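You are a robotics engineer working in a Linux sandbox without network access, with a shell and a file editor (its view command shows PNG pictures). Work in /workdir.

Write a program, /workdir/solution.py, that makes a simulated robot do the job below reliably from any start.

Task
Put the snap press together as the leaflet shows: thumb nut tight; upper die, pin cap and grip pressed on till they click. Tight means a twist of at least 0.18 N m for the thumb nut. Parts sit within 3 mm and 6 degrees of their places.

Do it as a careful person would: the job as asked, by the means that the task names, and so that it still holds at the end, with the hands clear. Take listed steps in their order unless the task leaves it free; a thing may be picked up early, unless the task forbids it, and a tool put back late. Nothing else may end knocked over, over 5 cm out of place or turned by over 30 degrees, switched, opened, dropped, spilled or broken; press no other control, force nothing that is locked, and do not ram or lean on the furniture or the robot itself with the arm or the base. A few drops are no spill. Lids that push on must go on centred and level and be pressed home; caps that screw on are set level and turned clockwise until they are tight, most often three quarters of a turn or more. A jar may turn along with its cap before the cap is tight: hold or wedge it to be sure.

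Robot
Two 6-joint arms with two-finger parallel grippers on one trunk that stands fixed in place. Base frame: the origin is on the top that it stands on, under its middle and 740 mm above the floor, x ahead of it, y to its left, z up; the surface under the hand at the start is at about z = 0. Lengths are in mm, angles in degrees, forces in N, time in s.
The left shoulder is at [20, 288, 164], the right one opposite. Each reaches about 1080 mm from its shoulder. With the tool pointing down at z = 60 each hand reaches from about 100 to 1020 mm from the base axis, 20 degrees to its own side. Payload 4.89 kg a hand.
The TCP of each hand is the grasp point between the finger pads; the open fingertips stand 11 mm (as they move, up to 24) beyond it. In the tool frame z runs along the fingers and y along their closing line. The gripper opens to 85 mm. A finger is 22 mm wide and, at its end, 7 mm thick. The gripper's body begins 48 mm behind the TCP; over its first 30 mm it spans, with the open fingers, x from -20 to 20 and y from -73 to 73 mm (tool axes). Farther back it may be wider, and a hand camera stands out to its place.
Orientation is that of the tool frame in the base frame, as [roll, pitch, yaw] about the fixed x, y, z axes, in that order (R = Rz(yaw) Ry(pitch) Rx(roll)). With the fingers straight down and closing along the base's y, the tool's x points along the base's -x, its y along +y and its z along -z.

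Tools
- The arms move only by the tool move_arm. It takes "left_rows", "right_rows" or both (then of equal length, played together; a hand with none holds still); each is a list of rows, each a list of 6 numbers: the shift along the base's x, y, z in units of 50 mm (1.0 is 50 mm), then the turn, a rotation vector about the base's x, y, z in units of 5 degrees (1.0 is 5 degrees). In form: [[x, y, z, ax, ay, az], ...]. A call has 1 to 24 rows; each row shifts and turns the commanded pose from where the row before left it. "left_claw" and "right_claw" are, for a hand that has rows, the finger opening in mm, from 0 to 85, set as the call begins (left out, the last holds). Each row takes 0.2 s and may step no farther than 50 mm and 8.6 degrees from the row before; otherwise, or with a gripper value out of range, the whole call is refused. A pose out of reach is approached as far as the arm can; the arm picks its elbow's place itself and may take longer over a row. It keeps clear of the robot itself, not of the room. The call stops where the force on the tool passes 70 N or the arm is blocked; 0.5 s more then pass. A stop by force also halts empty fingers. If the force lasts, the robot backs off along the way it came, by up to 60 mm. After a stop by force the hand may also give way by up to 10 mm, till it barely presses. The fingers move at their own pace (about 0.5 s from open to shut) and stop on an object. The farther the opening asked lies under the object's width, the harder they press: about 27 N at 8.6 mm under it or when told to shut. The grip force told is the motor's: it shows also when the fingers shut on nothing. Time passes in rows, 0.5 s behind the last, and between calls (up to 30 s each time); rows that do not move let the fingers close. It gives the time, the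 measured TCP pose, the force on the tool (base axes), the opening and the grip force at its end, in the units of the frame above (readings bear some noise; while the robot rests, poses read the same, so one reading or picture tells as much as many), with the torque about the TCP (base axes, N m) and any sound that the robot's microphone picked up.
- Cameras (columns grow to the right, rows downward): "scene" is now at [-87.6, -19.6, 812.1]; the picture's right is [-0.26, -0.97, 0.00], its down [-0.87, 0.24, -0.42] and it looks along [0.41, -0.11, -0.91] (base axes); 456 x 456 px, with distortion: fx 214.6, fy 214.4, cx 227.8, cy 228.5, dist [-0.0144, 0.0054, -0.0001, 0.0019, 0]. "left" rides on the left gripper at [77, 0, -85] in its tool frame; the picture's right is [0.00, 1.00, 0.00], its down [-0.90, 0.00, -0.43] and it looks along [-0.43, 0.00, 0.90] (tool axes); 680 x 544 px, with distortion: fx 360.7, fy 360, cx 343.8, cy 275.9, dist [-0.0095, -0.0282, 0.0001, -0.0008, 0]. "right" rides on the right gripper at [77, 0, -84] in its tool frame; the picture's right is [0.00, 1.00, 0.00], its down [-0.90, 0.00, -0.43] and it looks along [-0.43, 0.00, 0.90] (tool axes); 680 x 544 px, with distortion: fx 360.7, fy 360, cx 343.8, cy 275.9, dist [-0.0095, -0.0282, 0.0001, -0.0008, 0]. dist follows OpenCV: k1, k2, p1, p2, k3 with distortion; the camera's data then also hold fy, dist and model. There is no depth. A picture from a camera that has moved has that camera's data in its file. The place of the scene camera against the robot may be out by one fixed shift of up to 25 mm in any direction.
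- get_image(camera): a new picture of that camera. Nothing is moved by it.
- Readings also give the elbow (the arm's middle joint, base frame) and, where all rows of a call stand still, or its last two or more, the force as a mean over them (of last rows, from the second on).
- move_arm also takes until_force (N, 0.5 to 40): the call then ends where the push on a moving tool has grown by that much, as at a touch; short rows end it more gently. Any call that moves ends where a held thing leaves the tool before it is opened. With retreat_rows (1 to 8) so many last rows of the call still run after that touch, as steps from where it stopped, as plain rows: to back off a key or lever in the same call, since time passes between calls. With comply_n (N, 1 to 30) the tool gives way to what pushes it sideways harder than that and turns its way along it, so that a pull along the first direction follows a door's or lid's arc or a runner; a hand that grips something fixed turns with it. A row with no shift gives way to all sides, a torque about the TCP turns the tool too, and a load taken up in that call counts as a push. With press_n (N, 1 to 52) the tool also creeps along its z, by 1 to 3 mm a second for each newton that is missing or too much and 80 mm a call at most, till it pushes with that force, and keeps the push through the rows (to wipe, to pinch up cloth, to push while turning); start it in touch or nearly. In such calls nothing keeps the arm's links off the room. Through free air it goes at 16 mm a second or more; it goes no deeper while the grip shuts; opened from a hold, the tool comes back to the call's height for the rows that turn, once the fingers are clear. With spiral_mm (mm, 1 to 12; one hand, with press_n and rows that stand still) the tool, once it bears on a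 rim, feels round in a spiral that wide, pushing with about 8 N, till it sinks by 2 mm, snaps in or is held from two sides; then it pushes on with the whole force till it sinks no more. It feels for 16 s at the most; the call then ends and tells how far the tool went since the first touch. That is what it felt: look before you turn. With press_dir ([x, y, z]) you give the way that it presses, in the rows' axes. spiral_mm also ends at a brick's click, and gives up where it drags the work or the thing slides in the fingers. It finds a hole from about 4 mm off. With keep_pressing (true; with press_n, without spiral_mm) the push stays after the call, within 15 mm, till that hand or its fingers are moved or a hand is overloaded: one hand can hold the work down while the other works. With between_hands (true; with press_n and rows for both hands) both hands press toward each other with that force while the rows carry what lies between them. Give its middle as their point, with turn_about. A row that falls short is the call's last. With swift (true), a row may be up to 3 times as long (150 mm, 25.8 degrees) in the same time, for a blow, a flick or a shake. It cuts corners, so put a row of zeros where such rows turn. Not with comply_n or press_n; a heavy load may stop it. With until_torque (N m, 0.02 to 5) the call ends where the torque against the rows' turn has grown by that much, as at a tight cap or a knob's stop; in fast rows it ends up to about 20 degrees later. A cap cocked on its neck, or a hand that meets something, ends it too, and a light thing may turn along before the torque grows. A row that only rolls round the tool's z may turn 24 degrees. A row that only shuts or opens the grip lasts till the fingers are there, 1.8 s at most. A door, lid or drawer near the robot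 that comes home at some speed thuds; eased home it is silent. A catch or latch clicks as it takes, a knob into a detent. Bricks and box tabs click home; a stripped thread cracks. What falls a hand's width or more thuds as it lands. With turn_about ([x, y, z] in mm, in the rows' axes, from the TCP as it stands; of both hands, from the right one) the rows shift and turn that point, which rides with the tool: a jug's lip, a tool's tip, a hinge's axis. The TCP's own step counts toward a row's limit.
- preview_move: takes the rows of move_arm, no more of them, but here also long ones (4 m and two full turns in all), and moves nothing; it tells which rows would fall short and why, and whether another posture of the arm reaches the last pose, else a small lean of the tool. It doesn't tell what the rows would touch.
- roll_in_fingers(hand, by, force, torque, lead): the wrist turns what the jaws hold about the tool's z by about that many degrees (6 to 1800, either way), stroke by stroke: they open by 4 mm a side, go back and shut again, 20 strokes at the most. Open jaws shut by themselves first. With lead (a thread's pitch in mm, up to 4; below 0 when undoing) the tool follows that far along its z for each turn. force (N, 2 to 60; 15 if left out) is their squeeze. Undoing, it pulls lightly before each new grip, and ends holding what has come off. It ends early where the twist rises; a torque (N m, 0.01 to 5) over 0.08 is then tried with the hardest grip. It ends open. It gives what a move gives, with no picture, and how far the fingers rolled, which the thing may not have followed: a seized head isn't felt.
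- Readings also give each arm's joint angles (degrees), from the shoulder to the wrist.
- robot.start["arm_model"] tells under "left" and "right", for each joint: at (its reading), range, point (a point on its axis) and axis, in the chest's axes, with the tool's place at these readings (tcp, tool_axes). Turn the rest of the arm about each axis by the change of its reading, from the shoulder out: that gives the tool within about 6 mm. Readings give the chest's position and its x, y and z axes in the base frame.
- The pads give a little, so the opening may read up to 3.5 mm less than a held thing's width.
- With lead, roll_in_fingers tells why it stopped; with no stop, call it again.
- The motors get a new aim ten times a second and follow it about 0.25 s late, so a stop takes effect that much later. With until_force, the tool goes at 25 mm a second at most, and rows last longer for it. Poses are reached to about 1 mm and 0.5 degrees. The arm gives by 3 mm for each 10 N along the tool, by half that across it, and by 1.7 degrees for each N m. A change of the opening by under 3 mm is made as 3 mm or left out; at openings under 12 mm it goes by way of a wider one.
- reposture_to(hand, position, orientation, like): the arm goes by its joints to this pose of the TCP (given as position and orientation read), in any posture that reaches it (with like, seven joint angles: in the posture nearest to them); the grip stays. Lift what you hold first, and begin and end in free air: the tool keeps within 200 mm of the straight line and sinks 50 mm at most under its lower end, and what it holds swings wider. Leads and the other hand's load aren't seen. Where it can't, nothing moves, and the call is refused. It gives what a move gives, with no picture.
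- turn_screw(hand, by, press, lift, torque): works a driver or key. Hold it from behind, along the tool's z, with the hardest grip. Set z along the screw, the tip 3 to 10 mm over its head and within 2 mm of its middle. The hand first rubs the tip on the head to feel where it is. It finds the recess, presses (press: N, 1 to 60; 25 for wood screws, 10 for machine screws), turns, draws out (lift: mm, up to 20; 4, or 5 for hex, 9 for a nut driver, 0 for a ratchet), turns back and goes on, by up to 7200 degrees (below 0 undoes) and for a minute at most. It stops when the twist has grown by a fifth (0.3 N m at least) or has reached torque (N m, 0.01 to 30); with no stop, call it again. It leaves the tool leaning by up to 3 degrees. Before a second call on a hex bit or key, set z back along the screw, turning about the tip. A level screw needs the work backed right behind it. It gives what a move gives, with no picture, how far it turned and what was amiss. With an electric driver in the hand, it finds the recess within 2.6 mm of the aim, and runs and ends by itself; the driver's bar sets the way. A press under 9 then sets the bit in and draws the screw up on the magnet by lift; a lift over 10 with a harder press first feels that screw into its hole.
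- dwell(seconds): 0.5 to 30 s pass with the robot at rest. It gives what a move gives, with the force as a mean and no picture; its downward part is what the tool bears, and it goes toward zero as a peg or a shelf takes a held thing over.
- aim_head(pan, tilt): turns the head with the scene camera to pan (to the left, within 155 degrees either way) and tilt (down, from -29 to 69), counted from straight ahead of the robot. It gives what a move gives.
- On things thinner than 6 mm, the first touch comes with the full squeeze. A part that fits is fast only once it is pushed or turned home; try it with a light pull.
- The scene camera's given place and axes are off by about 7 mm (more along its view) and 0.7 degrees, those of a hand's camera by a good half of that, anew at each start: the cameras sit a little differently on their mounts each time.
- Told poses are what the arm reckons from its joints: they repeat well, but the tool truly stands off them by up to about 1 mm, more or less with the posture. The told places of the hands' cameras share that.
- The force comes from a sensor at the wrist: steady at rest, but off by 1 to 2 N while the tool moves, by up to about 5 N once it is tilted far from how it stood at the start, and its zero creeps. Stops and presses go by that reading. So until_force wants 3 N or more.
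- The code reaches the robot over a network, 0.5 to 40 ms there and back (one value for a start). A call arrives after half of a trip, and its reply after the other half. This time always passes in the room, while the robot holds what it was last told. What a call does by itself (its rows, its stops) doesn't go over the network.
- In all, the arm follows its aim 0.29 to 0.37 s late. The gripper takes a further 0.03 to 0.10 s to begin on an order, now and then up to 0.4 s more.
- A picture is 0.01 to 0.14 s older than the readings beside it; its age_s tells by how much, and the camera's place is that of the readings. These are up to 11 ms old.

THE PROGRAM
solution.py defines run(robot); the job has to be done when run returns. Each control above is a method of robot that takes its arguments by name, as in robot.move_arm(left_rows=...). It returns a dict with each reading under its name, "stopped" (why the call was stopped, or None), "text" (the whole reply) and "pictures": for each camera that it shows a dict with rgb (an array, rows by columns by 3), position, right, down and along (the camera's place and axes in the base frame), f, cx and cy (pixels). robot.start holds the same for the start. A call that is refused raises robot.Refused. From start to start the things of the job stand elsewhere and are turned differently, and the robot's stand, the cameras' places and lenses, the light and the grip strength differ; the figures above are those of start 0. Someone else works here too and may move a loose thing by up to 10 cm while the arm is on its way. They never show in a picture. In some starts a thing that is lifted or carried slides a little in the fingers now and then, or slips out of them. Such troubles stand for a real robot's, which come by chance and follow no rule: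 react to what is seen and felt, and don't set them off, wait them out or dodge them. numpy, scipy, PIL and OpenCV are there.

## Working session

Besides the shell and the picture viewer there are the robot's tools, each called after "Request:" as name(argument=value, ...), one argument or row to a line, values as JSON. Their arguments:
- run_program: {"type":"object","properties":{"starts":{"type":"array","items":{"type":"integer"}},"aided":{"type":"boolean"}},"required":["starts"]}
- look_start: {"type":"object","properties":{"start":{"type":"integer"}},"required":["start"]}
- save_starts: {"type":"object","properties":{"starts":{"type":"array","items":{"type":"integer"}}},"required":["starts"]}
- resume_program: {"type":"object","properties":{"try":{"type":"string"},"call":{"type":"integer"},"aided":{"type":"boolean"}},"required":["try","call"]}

Start 0 reads:
t: 0.0
left_position: [545.8, 131.3, 303.7]
left_orientation: [-179.9, 0.0, 180.0]
left_contact_force: [0.0, 0.0, 0.0]
left_wrist_torque: [0.0, 0.0, 0.0]
left_opening: 85.1
left_grip_force: 0.1
left_joint angles: [17.0, 8.0, 0.0, 87.8, 95.7, 89.9, 17.0]
left_elbow: [114.2, 396.2, 584.9]
right_position: [616.7, -387.3, 304.4]
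right_orientation: [-179.9, 0.0, -179.9]
right_contact_force: [0.0, 0.0, 0.0]
right_wrist_torque: [0.0, 0.0, 0.0]
right_opening: 85.1
right_grip_force: 0.0
right_joint angles: [-10.5, 6.9, 0.0, 88.9, 95.8, 90.1, -10.6]
right_elbow: [112.0, -421.9, 586.0]
chest position: [0.0, -0.0, 164.0]
chest axes: [[1.0, 0.0004, 0.0], [-0.0004, 1.0, 0.0], [0.0, 0.0, 1.0]]
head pan, tilt: [-15.1, 64.9]
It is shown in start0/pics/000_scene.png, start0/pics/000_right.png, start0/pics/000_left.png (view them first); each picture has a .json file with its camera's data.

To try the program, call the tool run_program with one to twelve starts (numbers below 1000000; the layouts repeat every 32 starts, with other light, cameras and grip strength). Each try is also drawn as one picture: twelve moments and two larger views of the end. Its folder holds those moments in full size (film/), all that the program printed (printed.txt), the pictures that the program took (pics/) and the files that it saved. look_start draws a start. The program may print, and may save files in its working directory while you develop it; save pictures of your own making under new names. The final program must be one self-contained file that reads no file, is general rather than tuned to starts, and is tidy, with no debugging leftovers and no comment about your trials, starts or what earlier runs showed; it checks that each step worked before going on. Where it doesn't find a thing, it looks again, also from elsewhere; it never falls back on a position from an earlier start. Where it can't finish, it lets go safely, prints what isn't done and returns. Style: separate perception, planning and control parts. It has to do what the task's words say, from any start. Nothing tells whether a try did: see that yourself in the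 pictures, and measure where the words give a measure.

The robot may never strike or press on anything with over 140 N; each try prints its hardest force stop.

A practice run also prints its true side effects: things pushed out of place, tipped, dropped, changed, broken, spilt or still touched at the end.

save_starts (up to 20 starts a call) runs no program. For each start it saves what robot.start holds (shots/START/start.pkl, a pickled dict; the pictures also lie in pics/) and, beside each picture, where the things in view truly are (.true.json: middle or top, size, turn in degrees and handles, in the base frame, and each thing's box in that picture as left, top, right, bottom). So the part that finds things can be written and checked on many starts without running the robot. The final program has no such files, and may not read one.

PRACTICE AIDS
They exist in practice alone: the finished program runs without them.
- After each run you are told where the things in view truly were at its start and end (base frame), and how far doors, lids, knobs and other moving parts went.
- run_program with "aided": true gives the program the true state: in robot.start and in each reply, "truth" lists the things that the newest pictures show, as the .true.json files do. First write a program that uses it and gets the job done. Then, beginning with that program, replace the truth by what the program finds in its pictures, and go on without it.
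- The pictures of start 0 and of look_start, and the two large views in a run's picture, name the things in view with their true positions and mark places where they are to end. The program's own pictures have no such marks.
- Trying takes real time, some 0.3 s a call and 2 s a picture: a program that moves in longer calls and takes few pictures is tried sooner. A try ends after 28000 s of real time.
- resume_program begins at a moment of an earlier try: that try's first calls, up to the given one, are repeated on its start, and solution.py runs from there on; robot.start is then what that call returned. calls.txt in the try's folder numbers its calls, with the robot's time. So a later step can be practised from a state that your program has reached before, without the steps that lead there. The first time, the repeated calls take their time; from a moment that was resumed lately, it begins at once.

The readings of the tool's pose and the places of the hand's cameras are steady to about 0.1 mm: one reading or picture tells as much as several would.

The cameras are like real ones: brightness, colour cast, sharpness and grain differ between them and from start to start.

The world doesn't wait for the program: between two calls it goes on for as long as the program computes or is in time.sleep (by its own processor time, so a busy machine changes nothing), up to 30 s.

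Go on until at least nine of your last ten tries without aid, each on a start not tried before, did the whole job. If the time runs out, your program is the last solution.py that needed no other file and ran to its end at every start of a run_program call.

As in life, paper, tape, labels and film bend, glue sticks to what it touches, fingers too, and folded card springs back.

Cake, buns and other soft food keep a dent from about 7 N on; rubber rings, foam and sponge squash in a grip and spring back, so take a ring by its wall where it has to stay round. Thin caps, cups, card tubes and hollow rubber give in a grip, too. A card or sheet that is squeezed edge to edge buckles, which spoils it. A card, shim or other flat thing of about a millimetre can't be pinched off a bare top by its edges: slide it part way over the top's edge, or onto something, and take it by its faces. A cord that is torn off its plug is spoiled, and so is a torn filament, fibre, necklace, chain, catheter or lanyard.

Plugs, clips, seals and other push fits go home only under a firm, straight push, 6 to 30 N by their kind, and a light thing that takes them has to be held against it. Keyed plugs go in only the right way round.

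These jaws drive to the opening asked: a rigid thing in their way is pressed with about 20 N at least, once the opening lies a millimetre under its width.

```bash
cd /workdir; ls -laR . | head -50; cat start0/pics/*.json; nproc; python3 -c "import cv2, scipy, numpy, sys; print(cv2.__version__, scipy.__version__, numpy.__version__, sys.version)"
```

```text
.:
total 16
drwxr-xr-x  4 agent agent 4096 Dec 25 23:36 .
drwxr-xr-x 22 root  root  4096 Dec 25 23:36 ..
drwxr-xr-x  2 agent agent 4096 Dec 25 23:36 pics
drwxr-xr-x  3 agent agent 4096 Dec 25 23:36 start0

./pics:
total 8
drwxr-xr-x 2 agent agent 4096 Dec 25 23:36 .
drwxr-xr-x 4 agent agent 4096 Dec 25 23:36 ..

./start0:
total 12
drwxr-xr-x 3 agent agent 4096 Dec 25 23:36 .
drwxr-xr-x 4 agent agent 4096 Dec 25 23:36 ..
drwxr-xr-x 2 agent agent 4096 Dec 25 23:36 pics

./start0/pics:
total 1268
drwxr-xr-x 2 agent agent   4096 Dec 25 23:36 .
drwxr-xr-x 3 agent agent   4096 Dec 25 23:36 ..
-rw-r--r-- 1 agent agent    272 Jan  1  1970 000_left.json
-rw-r--r-- 1 agent agent 514973 Jan  1  1970 000_left.png
-rw-r--r-- 1 agent agent    271 Jan  1  1970 000_right.json
-rw-r--r-- 1 agent agent 481593 Jan  1  1970 000_right.png
-rw-r--r-- 1 agent agent    275 Jan  1  1970 000_scene.json
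-rw-r--r-- 1 agent agent 276009 Jan  1  1970 000_scene.png
{"position": [469.5, 131.4, 387.9], "right": [-0.0001, 1.0, 0.0001], "down": [0.9031, 0.0001, 0.4296], "along": [0.4296, 0.0002, -0.9031], "f": 360.7, "cx": 343.8, "cy": 275.9, "fy": 360.0, "dist": [-0.0095, -0.0282, 0.0001, -0.0008, 0], "model": "radial", "age_s": 0.089}{"position": [540.6, -388.7, 389.0], "right": [-0.0002, 1.0, -0.0001], "down": [0.9026, 0.0002, 0.4303], "along": [0.4303, 0.0, -0.9026], "f": 360.7, "cx": 343.8, "cy": 275.9, "fy": 360.0, "dist": [-0.0095, -0.0282, 0.0001, -0.0008, 0], "model": "radial", "age_s": 0.094}{"position": [-87.6, -19.6, 812.1], "right": [-0.2605, -0.9655, 0.0], "down": [-0.8743, 0.2359, -0.4243], "along": [0.4096, -0.1105, -0.9055], "f": 214.6, "cx": 227.8, "cy": 228.5, "fy": 214.4, "dist": [-0.0144, 0.0054, -0.0001, 0.0019, 0], "model": "radial", "age_s": 0.115}2
4.12.0 1.16.1 2.3.5 3.13.15 (main, Aug  5 2026, 12:25:43) [GCC 15.3.0]
```

View /workdir/start0/pics/000_scene.png

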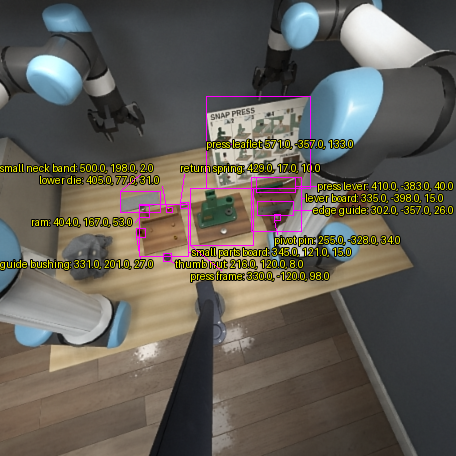

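View /workdir/start0/pics/000_right.png

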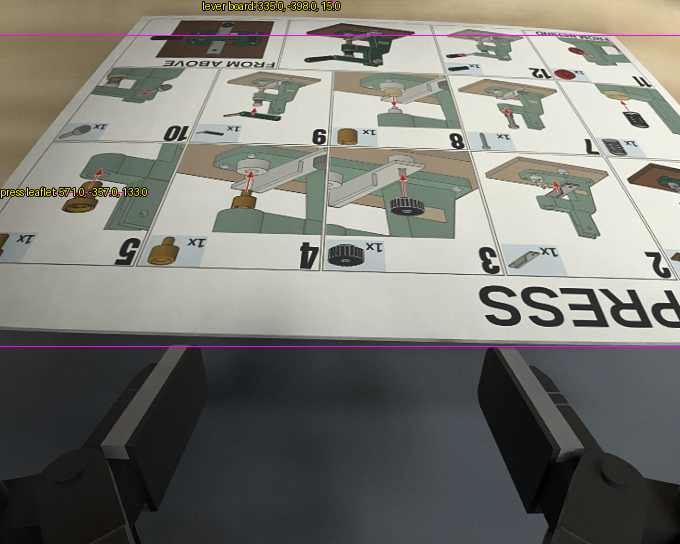

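View /workdir/start0/pics/000_left.png

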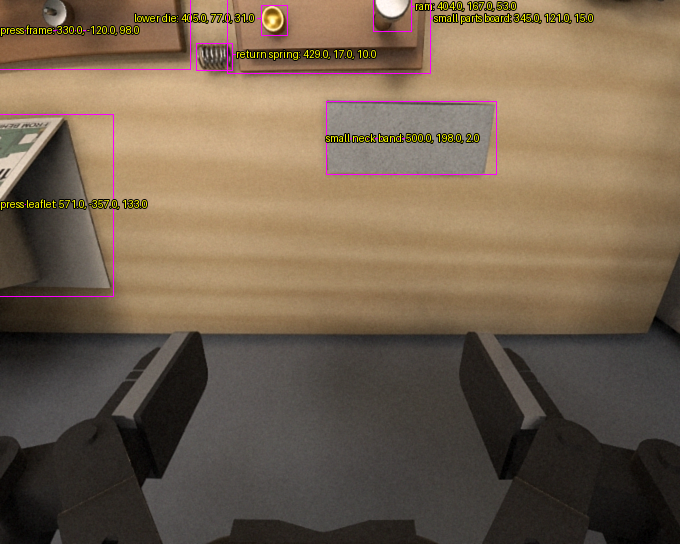

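Request:
save_starts(
  starts=[0,1,2,3,4,5,6,7,8,9,10,11,12,13,14,15],
)

```text
shots/0: start.pkl, pics/000_scene.true.json, pics/000_right.true.json, pics/000_left.true.json
shots/1: start.pkl, pics/000_scene.true.json, pics/000_right.true.json, pics/000_left.true.json
shots/2: start.pkl, pics/000_scene.true.json, pics/000_right.true.json, pics/000_left.true.json
shots/3: start.pkl, pics/000_scene.true.json, pics/000_right.true.json, pics/000_left.true.json
shots/4: start.pkl, pics/000_scene.true.json, pics/000_right.true.json, pics/000_left.true.json
shots/5: start.pkl, pics/000_scene.true.json, pics/000_right.true.json, pics/000_left.true.json
shots/6: start.pkl, pics/000_scene.true.json, pics/000_right.true.json, pics/000_left.true.json
shots/7: start.pkl, pics/000_scene.true.json, pics/000_right.true.json, pics/000_left.true.json
shots/8: start.pkl, pics/000_scene.true.json, pics/000_right.true.json, pics/000_left.true.json
shots/9: start.pkl, pics/000_scene.true.json, pics/000_right.true.json, pics/000_left.true.json
shots/10: start.pkl, pics/000_scene.true.json, pics/000_right.true.json, pics/000_left.true.json
shots/11: start.pkl, pics/000_scene.true.json, pics/000_right.true.json, pics/000_left.true.json
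shots/12: start.pkl, pics/000_scene.true.json, pics/000_right.true.json, pics/000_left.true.json
shots/13: start.pkl, pics/000_scene.true.json, pics/000_right.true.json, pics/000_left.true.json
shots/14: start.pkl, pics/000_scene.true.json, pics/000_right.true.json, pics/000_left.true.json
shots/15: start.pkl, pics/000_scene.true.json, pics/000_right.true.json, pics/000_left.true.json
```

```bash
cd /workdir; ls -R shots/0; cat shots/0/pics/000_scene.true.json; echo; python3 -c "
import pickle
d=pickle.load(open('shots/0/start.pkl','rb'))
for k,v in d.items():
    if k=='pictures':
        for c,p in v.items(): print(c,{a:(b if a!='rgb' else b.shape) for a,b in p.items()})
    else: print(repr(k),v)
"
```

```text
shots/0:
pics
start.pkl

shots/0/pics:
000_left.json
000_left.png
000_left.true.json
000_right.json
000_right.png
000_right.true.json
000_scene.json
000_scene.png
000_scene.true.json
{"time_s": 0.0, "things": [{"name": "lower die", "centre": [405.0, 77.0, 31.0], "size": [19.0, 19.0, 23.0], "yaw": 91.0, "tilt": 0, "foot_top_z": [19.0, 42.0], "box": [166, 207, 172, 212]}, {"name": "edge guide", "centre": [302.0, -357.0, 26.0], "size": [30.0, 164.0, 21.0], "yaw": 177.0, "tilt": 38, "foot_top_z": [8.0, 43.0], "box": [257, 201, 293, 215]}, {"name": "guide bushing", "centre": [331.0, 201.0, 27.0], "size": [31.0, 29.0, 37.0], "yaw": -11.0, "tilt": 0, "foot_top_z": [8.0, 45.0], "box": [136, 228, 145, 237]}, {"name": "return spring", "centre": [429.0, 17.0, 10.0], "size": [21.0, 20.0, 26.0], "yaw": 0.0, "tilt": 90, "foot_top_z": [-4.0, 25.0], "box": [180, 202, 188, 208]}, {"name": "ram", "centre": [404.0, 167.0, 53.0], "size": [25.0, 25.0, 90.0], "yaw": 91.0, "tilt": 180, "foot_top_z": [8.0, 98.0], "box": [139, 205, 149, 217]}, {"name": "press lever", "centre": [410.0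, -383.0, 40.0], "size": [69.0, 14.0, 172.0], "yaw": -90.0, "tilt": 65, "foot_top_z": [-28.0, 107.0], "box": [256, 177, 295, 192]}, {"name": "pivot pin", "centre": [255.0, -328.0, 34.0], "size": [19.0, 19.0, 52.0], "yaw": 90.0, "tilt": 180, "foot_top_z": [8.0, 61.0], "box": [274, 214, 280, 220]}, {"name": "thumb nut", "centre": [216.0, 120.0, 8.0], "size": [28.0, 27.0, 15.0], "yaw": 79.0, "tilt": 0, "foot_top_z": [0.0, 15.0], "box": [163, 253, 171, 261]}, {"name": "press leaflet", "centre": [571.0, -357.0, 133.0], "size": [420.0, 193.0, 265.0], "yaw": -91.0, "tilt": 0, "foot_top_z": [0.0, 265.0], "box": [206, 96, 310, 188]}, {"name": "small neck band", "centre": [500.0, 198.0, 2.0], "corners": [[468.0, 283.0, 1.0], [465.0, 118.0, 1.0], [534.0, 119.0, 2.0], [534.0, 283.0, 1.0]], "top_z": 3.0, "own_corners": [[465.0, 118.0, 1.0], [531.0, 118.0, 1.0], [534.0, 119.0, 2.0], [468.0, 118.0, 3.0]], "lies_open": 0.56, "box": [120, 191, 160, 212]}, {"name": "small parts board", "centre": [345.0, 121.0, 15.0], "size": [170.0, 190.0, 30.0], "yaw": -89.0, "tilt": 0, "foot_top_z": [0.0, 30.0], "box": [139, 204, 188, 256]}, {"name": "lever board", "centre": [335.0, -398.0, 15.0], "size": [220.0, 220.0, 30.0], "yaw": -90.0, "tilt": 0, "foot_top_z": [0.0, 30.0], "box": [251, 177, 301, 231]}, {"name": "press frame", "centre": [330.0, -120.0, 98.0], "size": [220.0, 190.0, 196.0], "yaw": -90.0, "tilt": 0, "foot_top_z": [0.0, 196.0], "box": [190, 188, 253, 245]}]}
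'stopped' None
'text' t: 0.0
left_position: [545.8, 131.3, 303.7]
left_orientation: [-179.9, 0.0, 180.0]
left_contact_force: [0.0, 0.0, 0.0]
left_wrist_torque: [0.0, 0.0, 0.0]
left_opening: 85.1
left_grip_force: 0.1
left_joint angles: [17.0, 8.0, 0.0, 87.8, 95.7, 89.9, 17.0]
left_elbow: [114.2, 396.2, 584.9]
right_position: [616.7, -387.3, 304.4]
right_orientation: [-179.9, 0.0, -179.9]
right_contact_force: [0.0, 0.0, 0.0]
right_wrist_torque: [0.0, 0.0, 0.0]
right_opening: 85.1
right_grip_force: 0.0
right_joint angles: [-10.5, 6.9, 0.0, 88.9, 95.8, 90.1, -10.6]
right_elbow: [112.0, -421.9, 586.0]
chest position: [0.0, -0.0, 164.0]
chest axes: [[1.0, 0.0004, 0.0], [-0.0004, 1.0, 0.0], [0.0, 0.0, 1.0]]
head pan, tilt: [-15.1, 64.9]
't' 0.0
'left_position' [545.8, 131.3, 303.7]
'left_orientation' [-179.9, 0.0, 180.0]
'left_contact_force' [0.0, 0.0, 0.0]
'left_wrist_torque' [0.0, 0.0, 0.0]
'left_opening' 85.1
'left_grip_force' 0.1
'left_joint angles' [17.0, 8.0, 0.0, 87.8, 95.7, 89.9, 17.0]
'left_elbow' [114.2, 396.2, 584.9]
'right_position' [616.7, -387.3, 304.4]
'right_orientation' [-179.9, 0.0, -179.9]
'right_contact_force' [0.0, 0.0, 0.0]
'right_wrist_torque' [0.0, 0.0, 0.0]
'right_opening' 85.1
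'right_grip_force' 0.0
'right_joint angles' [-10.5, 6.9, 0.0, 88.9, 95.8, 90.1, -10.6]
'right_elbow' [112.0, -421.9, 586.0]
'chest position' [0.0, -0.0, 164.0]
'chest axes' [[1.0, 0.0004, 0.0], [-0.0004, 1.0, 0.0], [0.0, 0.0, 1.0]]
'head pan, tilt' [-15.1, 64.9]
scene {'position': array([-87.6, -19.6, 812.1]), 'right': array([-0.2605, -0.9655,  0.    ]), 'down': array([-0.8743,  0.2359, -0.4243]), 'along': array([ 0.4096, -0.1105, -0.9055]), 'f': 214.6, 'cx': 227.8, 'cy': 228.5, 'fy': 214.4, 'dist': array([-0.0144,  0.0054, -0.0001,  0.0019,  0.    ]), 'model': 'radial', 'age_s': 0.115, 'rgb': (456, 456, 3)}
right {'position': array([ 540.6, -388.7,  389. ]), 'right': array([-2.e-04,  1.e+00, -1.e-04]), 'down': array([9.026e-01, 2.000e-04, 4.303e-01]), 'along': array([ 0.4303,  0.    , -0.9026]), 'f': 360.7, 'cx': 343.8, 'cy': 275.9, 'fy': 360.0, 'dist': array([-0.0095, -0.0282,  0.0001, -0.0008,  0.    ]), 'model': 'radial', 'age_s': 0.094, 'rgb': (544, 680, 3)}
left {'position': array([469.5, 131.4, 387.9]), 'right': array([-1.e-04,  1.e+00,  1.e-04]), 'down': array([9.031e-01, 1.000e-04, 4.296e-01]), 'along': array([ 4.296e-01,  2.000e-04, -9.031e-01]), 'f': 360.7, 'cx': 343.8, 'cy': 275.9, 'fy': 360.0, 'dist': array([-0.0095, -0.0282,  0.0001, -0.0008,  0.    ]), 'model': 'radial', 'age_s': 0.089, 'rgb': (544, 680, 3)}
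'arm_model' {'left': {'at': [16.99, 7.96, 0.0, 87.77, 95.71, 89.93, 17.01], 'range': [[-170.0, 170.0], [-95.0, 112.0], [0.0, 0.0], [2.0, 164.0], [-66.0, 273.0], [-170.0, 170.0], [-175.0, 175.0]], 'point': [[60.0, 420.0, 0.0], [19.7, 288.0, 0.0], [19.7, 288.0, 0.0], [114.2, 396.1, 420.9], [487.3, 282.1, 381.8], [450.2, 160.7, 381.8], [545.7, 131.4, 281.8]], 'axis': [[0.0, 0.0, -1.0], [0.2922, 0.9564, 0.0], [0.0, 0.0, 0.0], [0.2922, 0.9564, 0.0], [-0.2922, -0.9564, 0.0], [0.9564, -0.2922, -0.0003], [0.0006, 0.001, 1.0]], 'slides': [False, False, False, False, False, False, False], 'tcp': [545.6, 131.2, 139.7], 'tool_axes': [[-1.0, -0.0003, 0.0006], [-0.0003, 1.0, -0.001], [-0.0006, -0.001, -1.0]]}, 'right': {'at': [-10.55, 6.91, 0.0, 88.88, 95.84, 90.08, -10.58], 'range': [[-170.0, 170.0], [-95.0, 112.0], [0.0, 0.0], [2.0, 164.0], [-66.0, 273.0], [-170.0, 170.0], [-175.0, 175.0]], 'point': [[60.0, -420.0, 0.0], [85.3, -284.3, 0.0], [85.3, -284.3, 0.0], [111.5, -422.5, 422.0], [494.9, -493.9, 382.4], [518.2, -369.0, 382.4], [616.6, -387.5, 282.5]], 'axis': [[0.0, 0.0, 1.0], [0.1831, 0.9831, 0.0], [0.0, 0.0, 0.0], [0.1831, 0.9831, 0.0], [-0.1831, -0.9831, 0.0], [-0.9831, 0.1831, -0.0009], [0.0006, -0.0016, -1.0]], 'slides': [False, False, False, False, False, False, False], 'tcp': [616.6, -387.7, 140.5], 'tool_axes': [[-1.0, -0.0005, -0.0006], [-0.0005, 1.0, -0.0016], [0.0006, -0.0016, -1.0]]}}
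```

Request:
save_starts(
  starts=[16,17,18,19,20,21,22,23,24,25,26,27,28,29,30,31],
)

```text
shots/16: start.pkl, pics/000_scene.true.json, pics/000_right.true.json, pics/000_left.true.json
shots/17: start.pkl, pics/000_scene.true.json, pics/000_right.true.json, pics/000_left.true.json
shots/18: start.pkl, pics/000_scene.true.json, pics/000_right.true.json, pics/000_left.true.json
shots/19: start.pkl, pics/000_scene.true.json, pics/000_right.true.json, pics/000_left.true.json
shots/20: start.pkl, pics/000_scene.true.json, pics/000_right.true.json, pics/000_left.true.json
shots/21: start.pkl, pics/000_scene.true.json, pics/000_right.true.json, pics/000_left.true.json
shots/22: start.pkl, pics/000_scene.true.json, pics/000_right.true.json, pics/000_left.true.json
shots/23: start.pkl, pics/000_scene.true.json, pics/000_right.true.json, pics/000_left.true.json
shots/24: start.pkl, pics/000_scene.true.json, pics/000_right.true.json, pics/000_left.true.json
shots/25: start.pkl, pics/000_scene.true.json, pics/000_right.true.json, pics/000_left.true.json
shots/26: start.pkl, pics/000_scene.true.json, pics/000_right.true.json, pics/000_left.true.json
shots/27: start.pkl, pics/000_scene.true.json, pics/000_right.true.json, pics/000_left.true.json
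shots/28: start.pkl, pics/000_scene.true.json, pics/000_right.true.json, pics/000_left.true.json
shots/29: start.pkl, pics/000_scene.true.json, pics/000_right.true.json, pics/000_left.true.json
shots/30: start.pkl, pics/000_scene.true.json, pics/000_right.true.json, pics/000_left.true.json
shots/31: start.pkl, pics/000_scene.true.json, pics/000_right.true.json, pics/000_left.true.json
```

```bash
cd /workdir; cat > tr.py <<'E'
import json,glob,sys,pickle
def things(s):
    T={}
    for c in ['scene','left','right']:
        for t in json.load(open(f'shots/{s}/pics/000_{c}.true.json'))['things']:
            T[t['name']]=t
    return T
if __name__=='__main__':
    import collections
    names=collections.Counter()
    A={s:things(s) for s in range(32)}
    for s in A: names.update(A[s].keys())
    print(names)
    for n in ['press frame','small parts board','lever board','press leaflet','return spring','thumb nut']:
        print(n)
        for s in A:
            t=A[s].get(n)
            if t: print('  ',s,t['centre'],t.get('size'),t.get('yaw'),t.get('tilt'))
E
python3 tr.py
```

```text
Counter({'lower die': 32, 'edge guide': 32, 'return spring': 32, 'ram': 32, 'press lever': 32, 'press leaflet': 32, 'small neck band': 32, 'press frame': 32, 'thumb nut': 31, 'pivot pin': 30, 'lever grip': 29, 'guide bushing': 28, 'lever board': 28, 'pin cap': 28, 'small parts board': 25, 'upper die': 25, 'grey cardigan': 13, 'stand foot': 2, 'carton leaflet': 2, 'folded shorts': 2})
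press frame
   0 [330.0, -120.0, 98.0] [220.0, 190.0, 196.0] -90.0 0
   1 [330.0, -20.0, 98.0] [220.0, 190.0, 196.0] -90.0 0
   2 [330.0, -70.0, 98.0] [220.0, 190.0, 196.0] -90.0 0
   3 [330.0, 30.0, 98.0] [220.0, 190.0, 196.0] -90.0 0
   4 [330.0, 30.0, 98.0] [220.0, 190.0, 196.0] -90.0 0
   5 [330.0, 30.0, 98.0] [220.0, 190.0, 196.0] -90.0 0
   6 [330.0, -20.0, 98.0] [220.0, 190.0, 196.0] -90.0 0
   7 [330.0, 30.0, 98.0] [220.0, 190.0, 196.0] -90.0 0
   8 [330.0, -20.0, 98.0] [220.0, 190.0, 196.0] -90.0 0
   9 [330.0, -120.0, 98.0] [220.0, 190.0, 196.0] -90.0 0
   10 [330.0, -20.0, 98.0] [220.0, 190.0, 196.0] -90.0 0
   11 [330.0, -70.0, 98.0] [220.0, 190.0, 196.0] -90.0 0
   12 [330.0, 30.0, 98.0] [220.0, 190.0, 196.0] -90.0 0
   13 [330.0, -120.0, 98.0] [220.0, 190.0, 196.0] -90.0 0
   14 [330.0, 30.0, 98.0] [220.0, 190.0, 196.0] -90.0 0
   15 [330.0, 30.0, 98.0] [220.0, 190.0, 196.0] -90.0 0
   16 [330.0, 30.0, 98.0] [220.0, 190.0, 196.0] -90.0 0
   17 [330.0, -70.0, 98.0] [220.0, 190.0, 196.0] -90.0 0
   18 [330.0, 30.0, 98.0] [220.0, 190.0, 196.0] -90.0 0
   19 [330.0, 30.0, 98.0] [220.0, 190.0, 196.0] -90.0 0
   20 [330.0, 30.0, 98.0] [220.0, 190.0, 196.0] -90.0 0
   21 [330.0, -120.0, 98.0] [220.0, 190.0, 196.0] -90.0 0
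   22 [330.0, 30.0, 98.0] [220.0, 190.0, 196.0] -90.0 0
   23 [330.0, 30.0, 98.0] [220.0, 190.0, 196.0] -90.0 0
   24 [330.0, -70.0, 98.0] [220.0, 190.0, 196.0] -90.0 0
   25 [330.0, 30.0, 98.0] [220.0, 190.0, 196.0] -90.0 0
   26 [330.0, 30.0, 98.0] [220.0, 190.0, 196.0] -90.0 0
   27 [330.0, -20.0, 98.0] [220.0, 190.0, 196.0] -90.0 0
   28 [330.0, -20.0, 98.0] [220.0, 190.0, 196.0] -90.0 0
   29 [330.0, -70.0, 98.0] [220.0, 190.0, 196.0] -90.0 0
   30 [330.0, 30.0, 98.0] [220.0, 190.0, 196.0] -90.0 0
   31 [330.0, 30.0, 98.0] [220.0, 190.0, 196.0] -90.0 0
small parts board
   0 [345.0, 121.0, 15.0] [170.0, 190.0, 30.0] -89.0 0
   1 [330.0, 225.0, 15.0] [170.0, 190.0, 30.0] -90.0 0
   2 [330.0, 175.0, 15.0] [170.0, 190.0, 30.0] -90.0 0
   5 [325.0, 266.0, 15.0] [170.0, 190.0, 30.0] -87.0 0
   6 [330.0, 225.0, 15.0] [170.0, 190.0, 30.0] -90.0 0
   8 [330.0, 225.0, 15.0] [170.0, 190.0, 30.0] -90.0 0
   9 [321.0, 117.0, 15.0] [170.0, 190.0, 30.0] -92.0 0
   10 [325.0, 215.0, 15.0] [170.0, 190.0, 30.0] -94.0 0
   11 [330.0, 175.0, 15.0] [170.0, 190.0, 30.0] -90.0 0
   13 [330.0, 125.0, 15.0] [170.0, 190.0, 30.0] -90.0 0
   14 [343.0, 272.0, 15.0] [170.0, 190.0, 30.0] -91.0 0
   16 [344.0, 275.0, 15.0] [170.0, 190.0, 30.0] -91.0 0
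   17 [330.0, 175.0, 15.0] [170.0, 190.0, 30.0] -90.0 0
   18 [330.0, 275.0, 15.0] [170.0, 190.0, 30.0] -90.0 0
   20 [331.0, 276.0, 15.0] [170.0, 190.0, 30.0] -87.0 0
   21 [335.0, 124.0, 15.0] [170.0, 190.0, 30.0] -90.0 0
   23 [328.0, 280.0, 15.0] [170.0, 190.0, 30.0] -87.0 0
   24 [326.0, 172.0, 15.0] [170.0, 190.0, 30.0] -88.0 0
   25 [330.0, 275.0, 15.0] [170.0, 190.0, 30.0] -90.0 0
   26 [325.0, 279.0, 15.0] [170.0, 190.0, 30.0] -91.0 0
   27 [327.0, 227.0, 15.0] [170.0, 190.0, 30.0] -95.0 0
   28 [327.0, 230.0, 15.0] [170.0, 190.0, 30.0] -85.0 0
   29 [330.0, 175.0, 15.0] [170.0, 190.0, 30.0] -90.0 0
   30 [332.0, 271.0, 15.0] [170.0, 190.0, 30.0] -85.0 0
   31 [340.0, 268.0, 15.0] [170.0, 190.0, 30.0] -93.0 0
lever board
   0 [335.0, -398.0, 15.0] [220.0, 220.0, 30.0] -90.0 0
   1 [345.0, -304.0, 15.0] [220.0, 220.0, 30.0] -91.0 0
   2 [339.0, -352.0, 15.0] [220.0, 220.0, 30.0] -95.0 0
   3 [332.0, -256.0, 15.0] [220.0, 220.0, 30.0] -94.0 0
   4 [340.0, -245.0, 15.0] [220.0, 220.0, 30.0] -90.0 0
   5 [357.0, -251.0, 15.0] [220.0, 220.0, 30.0] -88.0 0
   6 [340.0, -295.0, 15.0] [220.0, 220.0, 30.0] -90.0 0
   7 [340.0, -245.0, 15.0] [220.0, 220.0, 30.0] -90.0 0
   8 [340.0, -295.0, 15.0] [220.0, 220.0, 30.0] -90.0 0
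   9 [340.0, -395.0, 15.0] [220.0, 220.0, 30.0] -90.0 0
   11 [344.0, -353.0, 15.0] [220.0, 220.0, 30.0] -90.0 0
   12 [340.0, -245.0, 15.0] [220.0, 220.0, 30.0] -90.0 0
   13 [345.0, -403.0, 15.0] [220.0, 220.0, 30.0] -95.0 0
   14 [340.0, -245.0, 15.0] [220.0, 220.0, 30.0] -90.0 0
   15 [340.0, -245.0, 15.0] [220.0, 220.0, 30.0] -90.0 0
   16 [334.0, -239.0, 15.0] [220.0, 220.0, 30.0] -87.0 0
   17 [339.0, -343.0, 15.0] [220.0, 220.0, 30.0] -91.0 0
   18 [340.0, -245.0, 15.0] [220.0, 220.0, 30.0] -90.0 0
   19 [345.0, -257.0, 15.0] [220.0, 220.0, 30.0] -95.0 0
   20 [340.0, -245.0, 15.0] [220.0, 220.0, 30.0] -90.0 0
   21 [339.0, -385.0, 15.0] [220.0, 220.0, 30.0] -83.0 0
   22 [340.0, -245.0, 15.0] [220.0, 220.0, 30.0] -90.0 0
   24 [344.0, -355.0, 15.0] [220.0, 220.0, 30.0] -90.0 0
   25 [340.0, -245.0, 15.0] [220.0, 220.0, 30.0] -90.0 0
   26 [340.0, -245.0, 15.0] [220.0, 220.0, 30.0] -90.0 0
   28 [340.0, -295.0, 15.0] [220.0, 220.0, 30.0] -90.0 0
   29 [340.0, -345.0, 15.0] [220.0, 220.0, 30.0] -90.0 0
   31 [340.0, -245.0, 15.0] [220.0, 220.0, 30.0] -90.0 0
press leaflet
   0 [571.0, -357.0, 133.0] [420.0, 193.0, 265.0] -91.0 0
   1 [617.0, -280.0, 133.0] [420.0, 193.0, 265.0] -93.0 0
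   2 [597.0, -349.0, 133.0] [420.0, 193.0, 265.0] -95.0 0
   3 [569.0, -216.0, 133.0] [420.0, 193.0, 265.0] -89.0 0
   4 [595.0, -226.0, 133.0] [420.0, 193.0, 265.0] -95.0 0
   5 [585.0, -240.0, 133.0] [420.0, 193.0, 265.0] -90.0 0
   6 [594.0, -275.0, 133.0] [420.0, 193.0, 265.0] -94.0 0
   7 [607.0, -220.0, 133.0] [420.0, 193.0, 265.0] -89.0 0
   8 [606.0, -268.0, 133.0] [420.0, 193.0, 265.0] -92.0 0
   9 [581.0, -316.0, 133.0] [420.0, 193.0, 265.0] -94.0 0
   10 [600.0, -255.0, 133.0] [420.0, 193.0, 265.0] -88.0 0
   11 [571.0, -267.0, 133.0] [420.0, 193.0, 265.0] -90.0 0
   12 [588.0, -169.0, 133.0] [420.0, 193.0, 265.0] -96.0 0
   13 [601.0, -352.0, 133.0] [420.0, 193.0, 265.0] -93.0 0
   14 [597.0, -247.0, 133.0] [420.0, 193.0, 265.0] -96.0 0
   15 [588.0, -126.0, 133.0] [420.0, 193.0, 265.0] -89.0 0
   16 [599.0, -176.0, 133.0] [420.0, 193.0, 265.0] -89.0 0
   17 [593.0, -340.0, 133.0] [420.0, 193.0, 265.0] -94.0 0
   18 [569.0, -208.0, 133.0] [420.0, 193.0, 265.0] -90.0 0
   19 [601.0, -199.0, 133.0] [420.0, 193.0, 265.0] -94.0 0
   20 [580.0, -161.0, 133.0] [420.0, 193.0, 265.0] -87.0 0
   21 [598.0, -362.0, 133.0] [420.0, 193.0, 265.0] -88.0 0
   22 [587.0, -178.0, 133.0] [420.0, 193.0, 265.0] -91.0 0
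   23 [602.0, -154.0, 133.0] [420.0, 193.0, 265.0] -87.0 0
   24 [594.0, -304.0, 133.0] [420.0, 193.0, 265.0] -95.0 0
   25 [585.0, -246.0, 133.0] [420.0, 193.0, 265.0] -89.0 0
   26 [573.0, -224.0, 133.0] [420.0, 193.0, 265.0] -88.0 0
   27 [577.0, -221.0, 133.0] [420.0, 193.0, 265.0] -90.0 0
   28 [614.0, -180.0, 133.0] [420.0, 193.0, 265.0] -91.0 0
   29 [586.0, -295.0, 133.0] [420.0, 193.0, 265.0] -93.0 0
   30 [579.0, -247.0, 133.0] [420.0, 193.0, 265.0] -90.0 0
   31 [596.0, -223.0, 133.0] [420.0, 193.0, 265.0] -92.0 0
return spring
   0 [429.0, 17.0, 10.0] [21.0, 20.0, 26.0] 0.0 90
   1 [457.0, 231.0, 12.0] [21.0, 20.0, 26.0] -81.0 82
   2 [365.0, 68.0, 13.0] [21.0, 20.0, 26.0] 97.0 0
   3 [345.0, 197.0, 21.0] [21.0, 20.0, 26.0] -155.0 0
   4 [254.0, 174.0, 13.0] [21.0, 20.0, 26.0] 107.0 0
   5 [301.0, 205.0, 21.0] [21.0, 20.0, 26.0] 13.0 0
   6 [454.0, 157.0, 10.0] [21.0, 20.0, 26.0] -85.0 90
   7 [372.0, 172.0, 13.0] [21.0, 20.0, 26.0] -99.0 0
   8 [252.0, 126.0, 13.0] [21.0, 20.0, 26.0] -102.0 0
   9 [338.0, 54.0, 21.0] [21.0, 20.0, 26.0] -177.0 0
   10 [449.0, 252.0, 10.0] [21.0, 20.0, 26.0] -94.0 90
   11 [420.0, 67.0, 13.0] [21.0, 20.0, 26.0] -24.0 0
   12 [434.0, 172.0, 13.0] [21.0, 20.0, 26.0] -141.0 0
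   13 [443.0, 214.0, 13.0] [21.0, 20.0, 26.0] -123.0 0
   14 [395.0, 378.0, 10.0] [21.0, 20.0, 26.0] -179.0 90
   15 [356.0, 226.0, 21.0] [21.0, 20.0, 26.0] -106.0 0
   16 [377.0, 160.0, 10.0] [21.0, 20.0, 26.0] -9.0 90
   17 [430.0, 72.0, 13.0] [21.0, 20.0, 26.0] -49.0 0
   18 [303.0, 239.0, 21.0] [21.0, 20.0, 26.0] -77.0 0
   19 [415.0, 158.0, 10.0] [21.0, 20.0, 26.0] -1.0 90
   20 [421.0, 281.0, 21.0] [21.0, 20.0, 26.0] -5.0 0
   21 [431.0, 230.0, 10.0] [21.0, 20.0, 26.0] -26.0 90
   22 [415.0, 156.0, 10.0] [21.0, 20.0, 26.0] 2.0 90
   23 [444.0, 316.0, 10.0] [21.0, 20.0, 26.0] 91.0 90
   24 [351.0, 93.0, 21.0] [21.0, 20.0, 26.0] -20.0 0
   25 [345.0, 174.0, 13.0] [21.0, 20.0, 26.0] 175.0 0
   26 [309.0, 201.0, 21.0] [21.0, 20.0, 26.0] -86.0 0
   27 [448.0, 215.0, 10.0] [21.0, 20.0, 26.0] 92.0 90
   28 [428.0, 133.0, 10.0] [21.0, 20.0, 26.0] 7.0 90
   29 [264.0, 94.0, 21.0] [21.0, 20.0, 26.0] -23.0 0
   30 [427.0, 261.0, 21.0] [21.0, 20.0, 26.0] 105.0 0
   31 [381.0, 368.0, 13.0] [21.0, 20.0, 26.0] 98.0 0
thumb nut
   0 [216.0, 120.0, 8.0] [28.0, 27.0, 15.0] 79.0 0
   1 [373.0, 342.0, 8.0] [28.0, 27.0, 15.0] 115.0 0
   2 [263.0, 259.0, 16.0] [28.0, 27.0, 15.0] -97.0 0
   3 [333.0, 262.0, 16.0] [28.0, 27.0, 15.0] 122.0 0
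   5 [216.0, 399.0, 8.0] [28.0, 27.0, 15.0] 38.0 0
   6 [228.0, 270.0, 12.0] [28.0, 27.0, 15.0] 64.0 45
   7 [352.0, 375.0, 8.0] [28.0, 27.0, 15.0] 26.0 0
   8 [281.0, 336.0, 8.0] [28.0, 27.0, 15.0] -124.0 0
   9 [224.0, 229.0, 8.0] [28.0, 27.0, 15.0] -159.0 0
   10 [286.0, 217.0, 16.0] [28.0, 27.0, 15.0] 139.0 0
   11 [239.0, 171.0, 16.0] [28.0, 27.0, 15.0] -54.0 0
   12 [249.0, 271.0, 16.0] [28.0, 27.0, 15.0] 41.0 0
   13 [311.0, 220.0, 9.0] [28.0, 27.0, 15.0] -137.0 14
   14 [280.0, 354.0, 16.0] [28.0, 27.0, 15.0] 58.0 0
   15 [232.0, 385.0, 8.0] [28.0, 27.0, 15.0] -105.0 0
   16 [305.0, 343.0, 16.0] [28.0, 27.0, 15.0] -50.0 0
   17 [267.0, 269.0, 9.0] [28.0, 27.0, 15.0] -138.0 14
   18 [216.0, 344.0, 8.0] [28.0, 27.0, 15.0] 127.0 0
   19 [288.0, 378.0, 8.0] [28.0, 27.0, 15.0] 51.0 0
   20 [237.0, 306.0, 16.0] [28.0, 27.0, 15.0] 161.0 0
   21 [301.0, 215.0, 12.0] [28.0, 27.0, 15.0] -180.0 46
   22 [287.0, 391.0, 8.0] [28.0, 27.0, 15.0] 118.0 0
   23 [262.0, 295.0, 16.0] [28.0, 27.0, 15.0] -63.0 0
   24 [365.0, 290.0, 8.0] [28.0, 27.0, 15.0] -1.0 0
   25 [328.0, 400.0, 8.0] [28.0, 27.0, 15.0] 121.0 0
   26 [222.0, 399.0, 8.0] [28.0, 27.0, 15.0] 18.0 0
   27 [242.0, 253.0, 16.0] [28.0, 27.0, 15.0] 122.0 0
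   28 [255.0, 319.0, 10.0] [28.0, 27.0, 15.0] 12.0 33
   29 [349.0, 270.0, 9.0] [28.0, 27.0, 15.0] -152.0 14
   30 [249.0, 347.0, 16.0] [28.0, 27.0, 15.0] -14.0 0
   31 [283.0, 398.0, 8.0] [28.0, 27.0, 15.0] -30.0 0
```

```bash
cd /workdir; python3 -c "
import pickle,numpy as np
from PIL import Image
ims=[]
for s in range(32):
    d=pickle.load(open(f'shots/{s}/start.pkl','rb'))
    ims.append(d['pictures']['scene']['rgb'])
for k in range(2):
    rows=[np.hstack([im[60:330,30:430] for im in ims[k*16+r*4:k*16+r*4+4]]) for r in range(4)]
    Image.fromarray(np.vstack(rows)).save(f'/tmp/m{k}.png')
"
```

```text
(no output)
```

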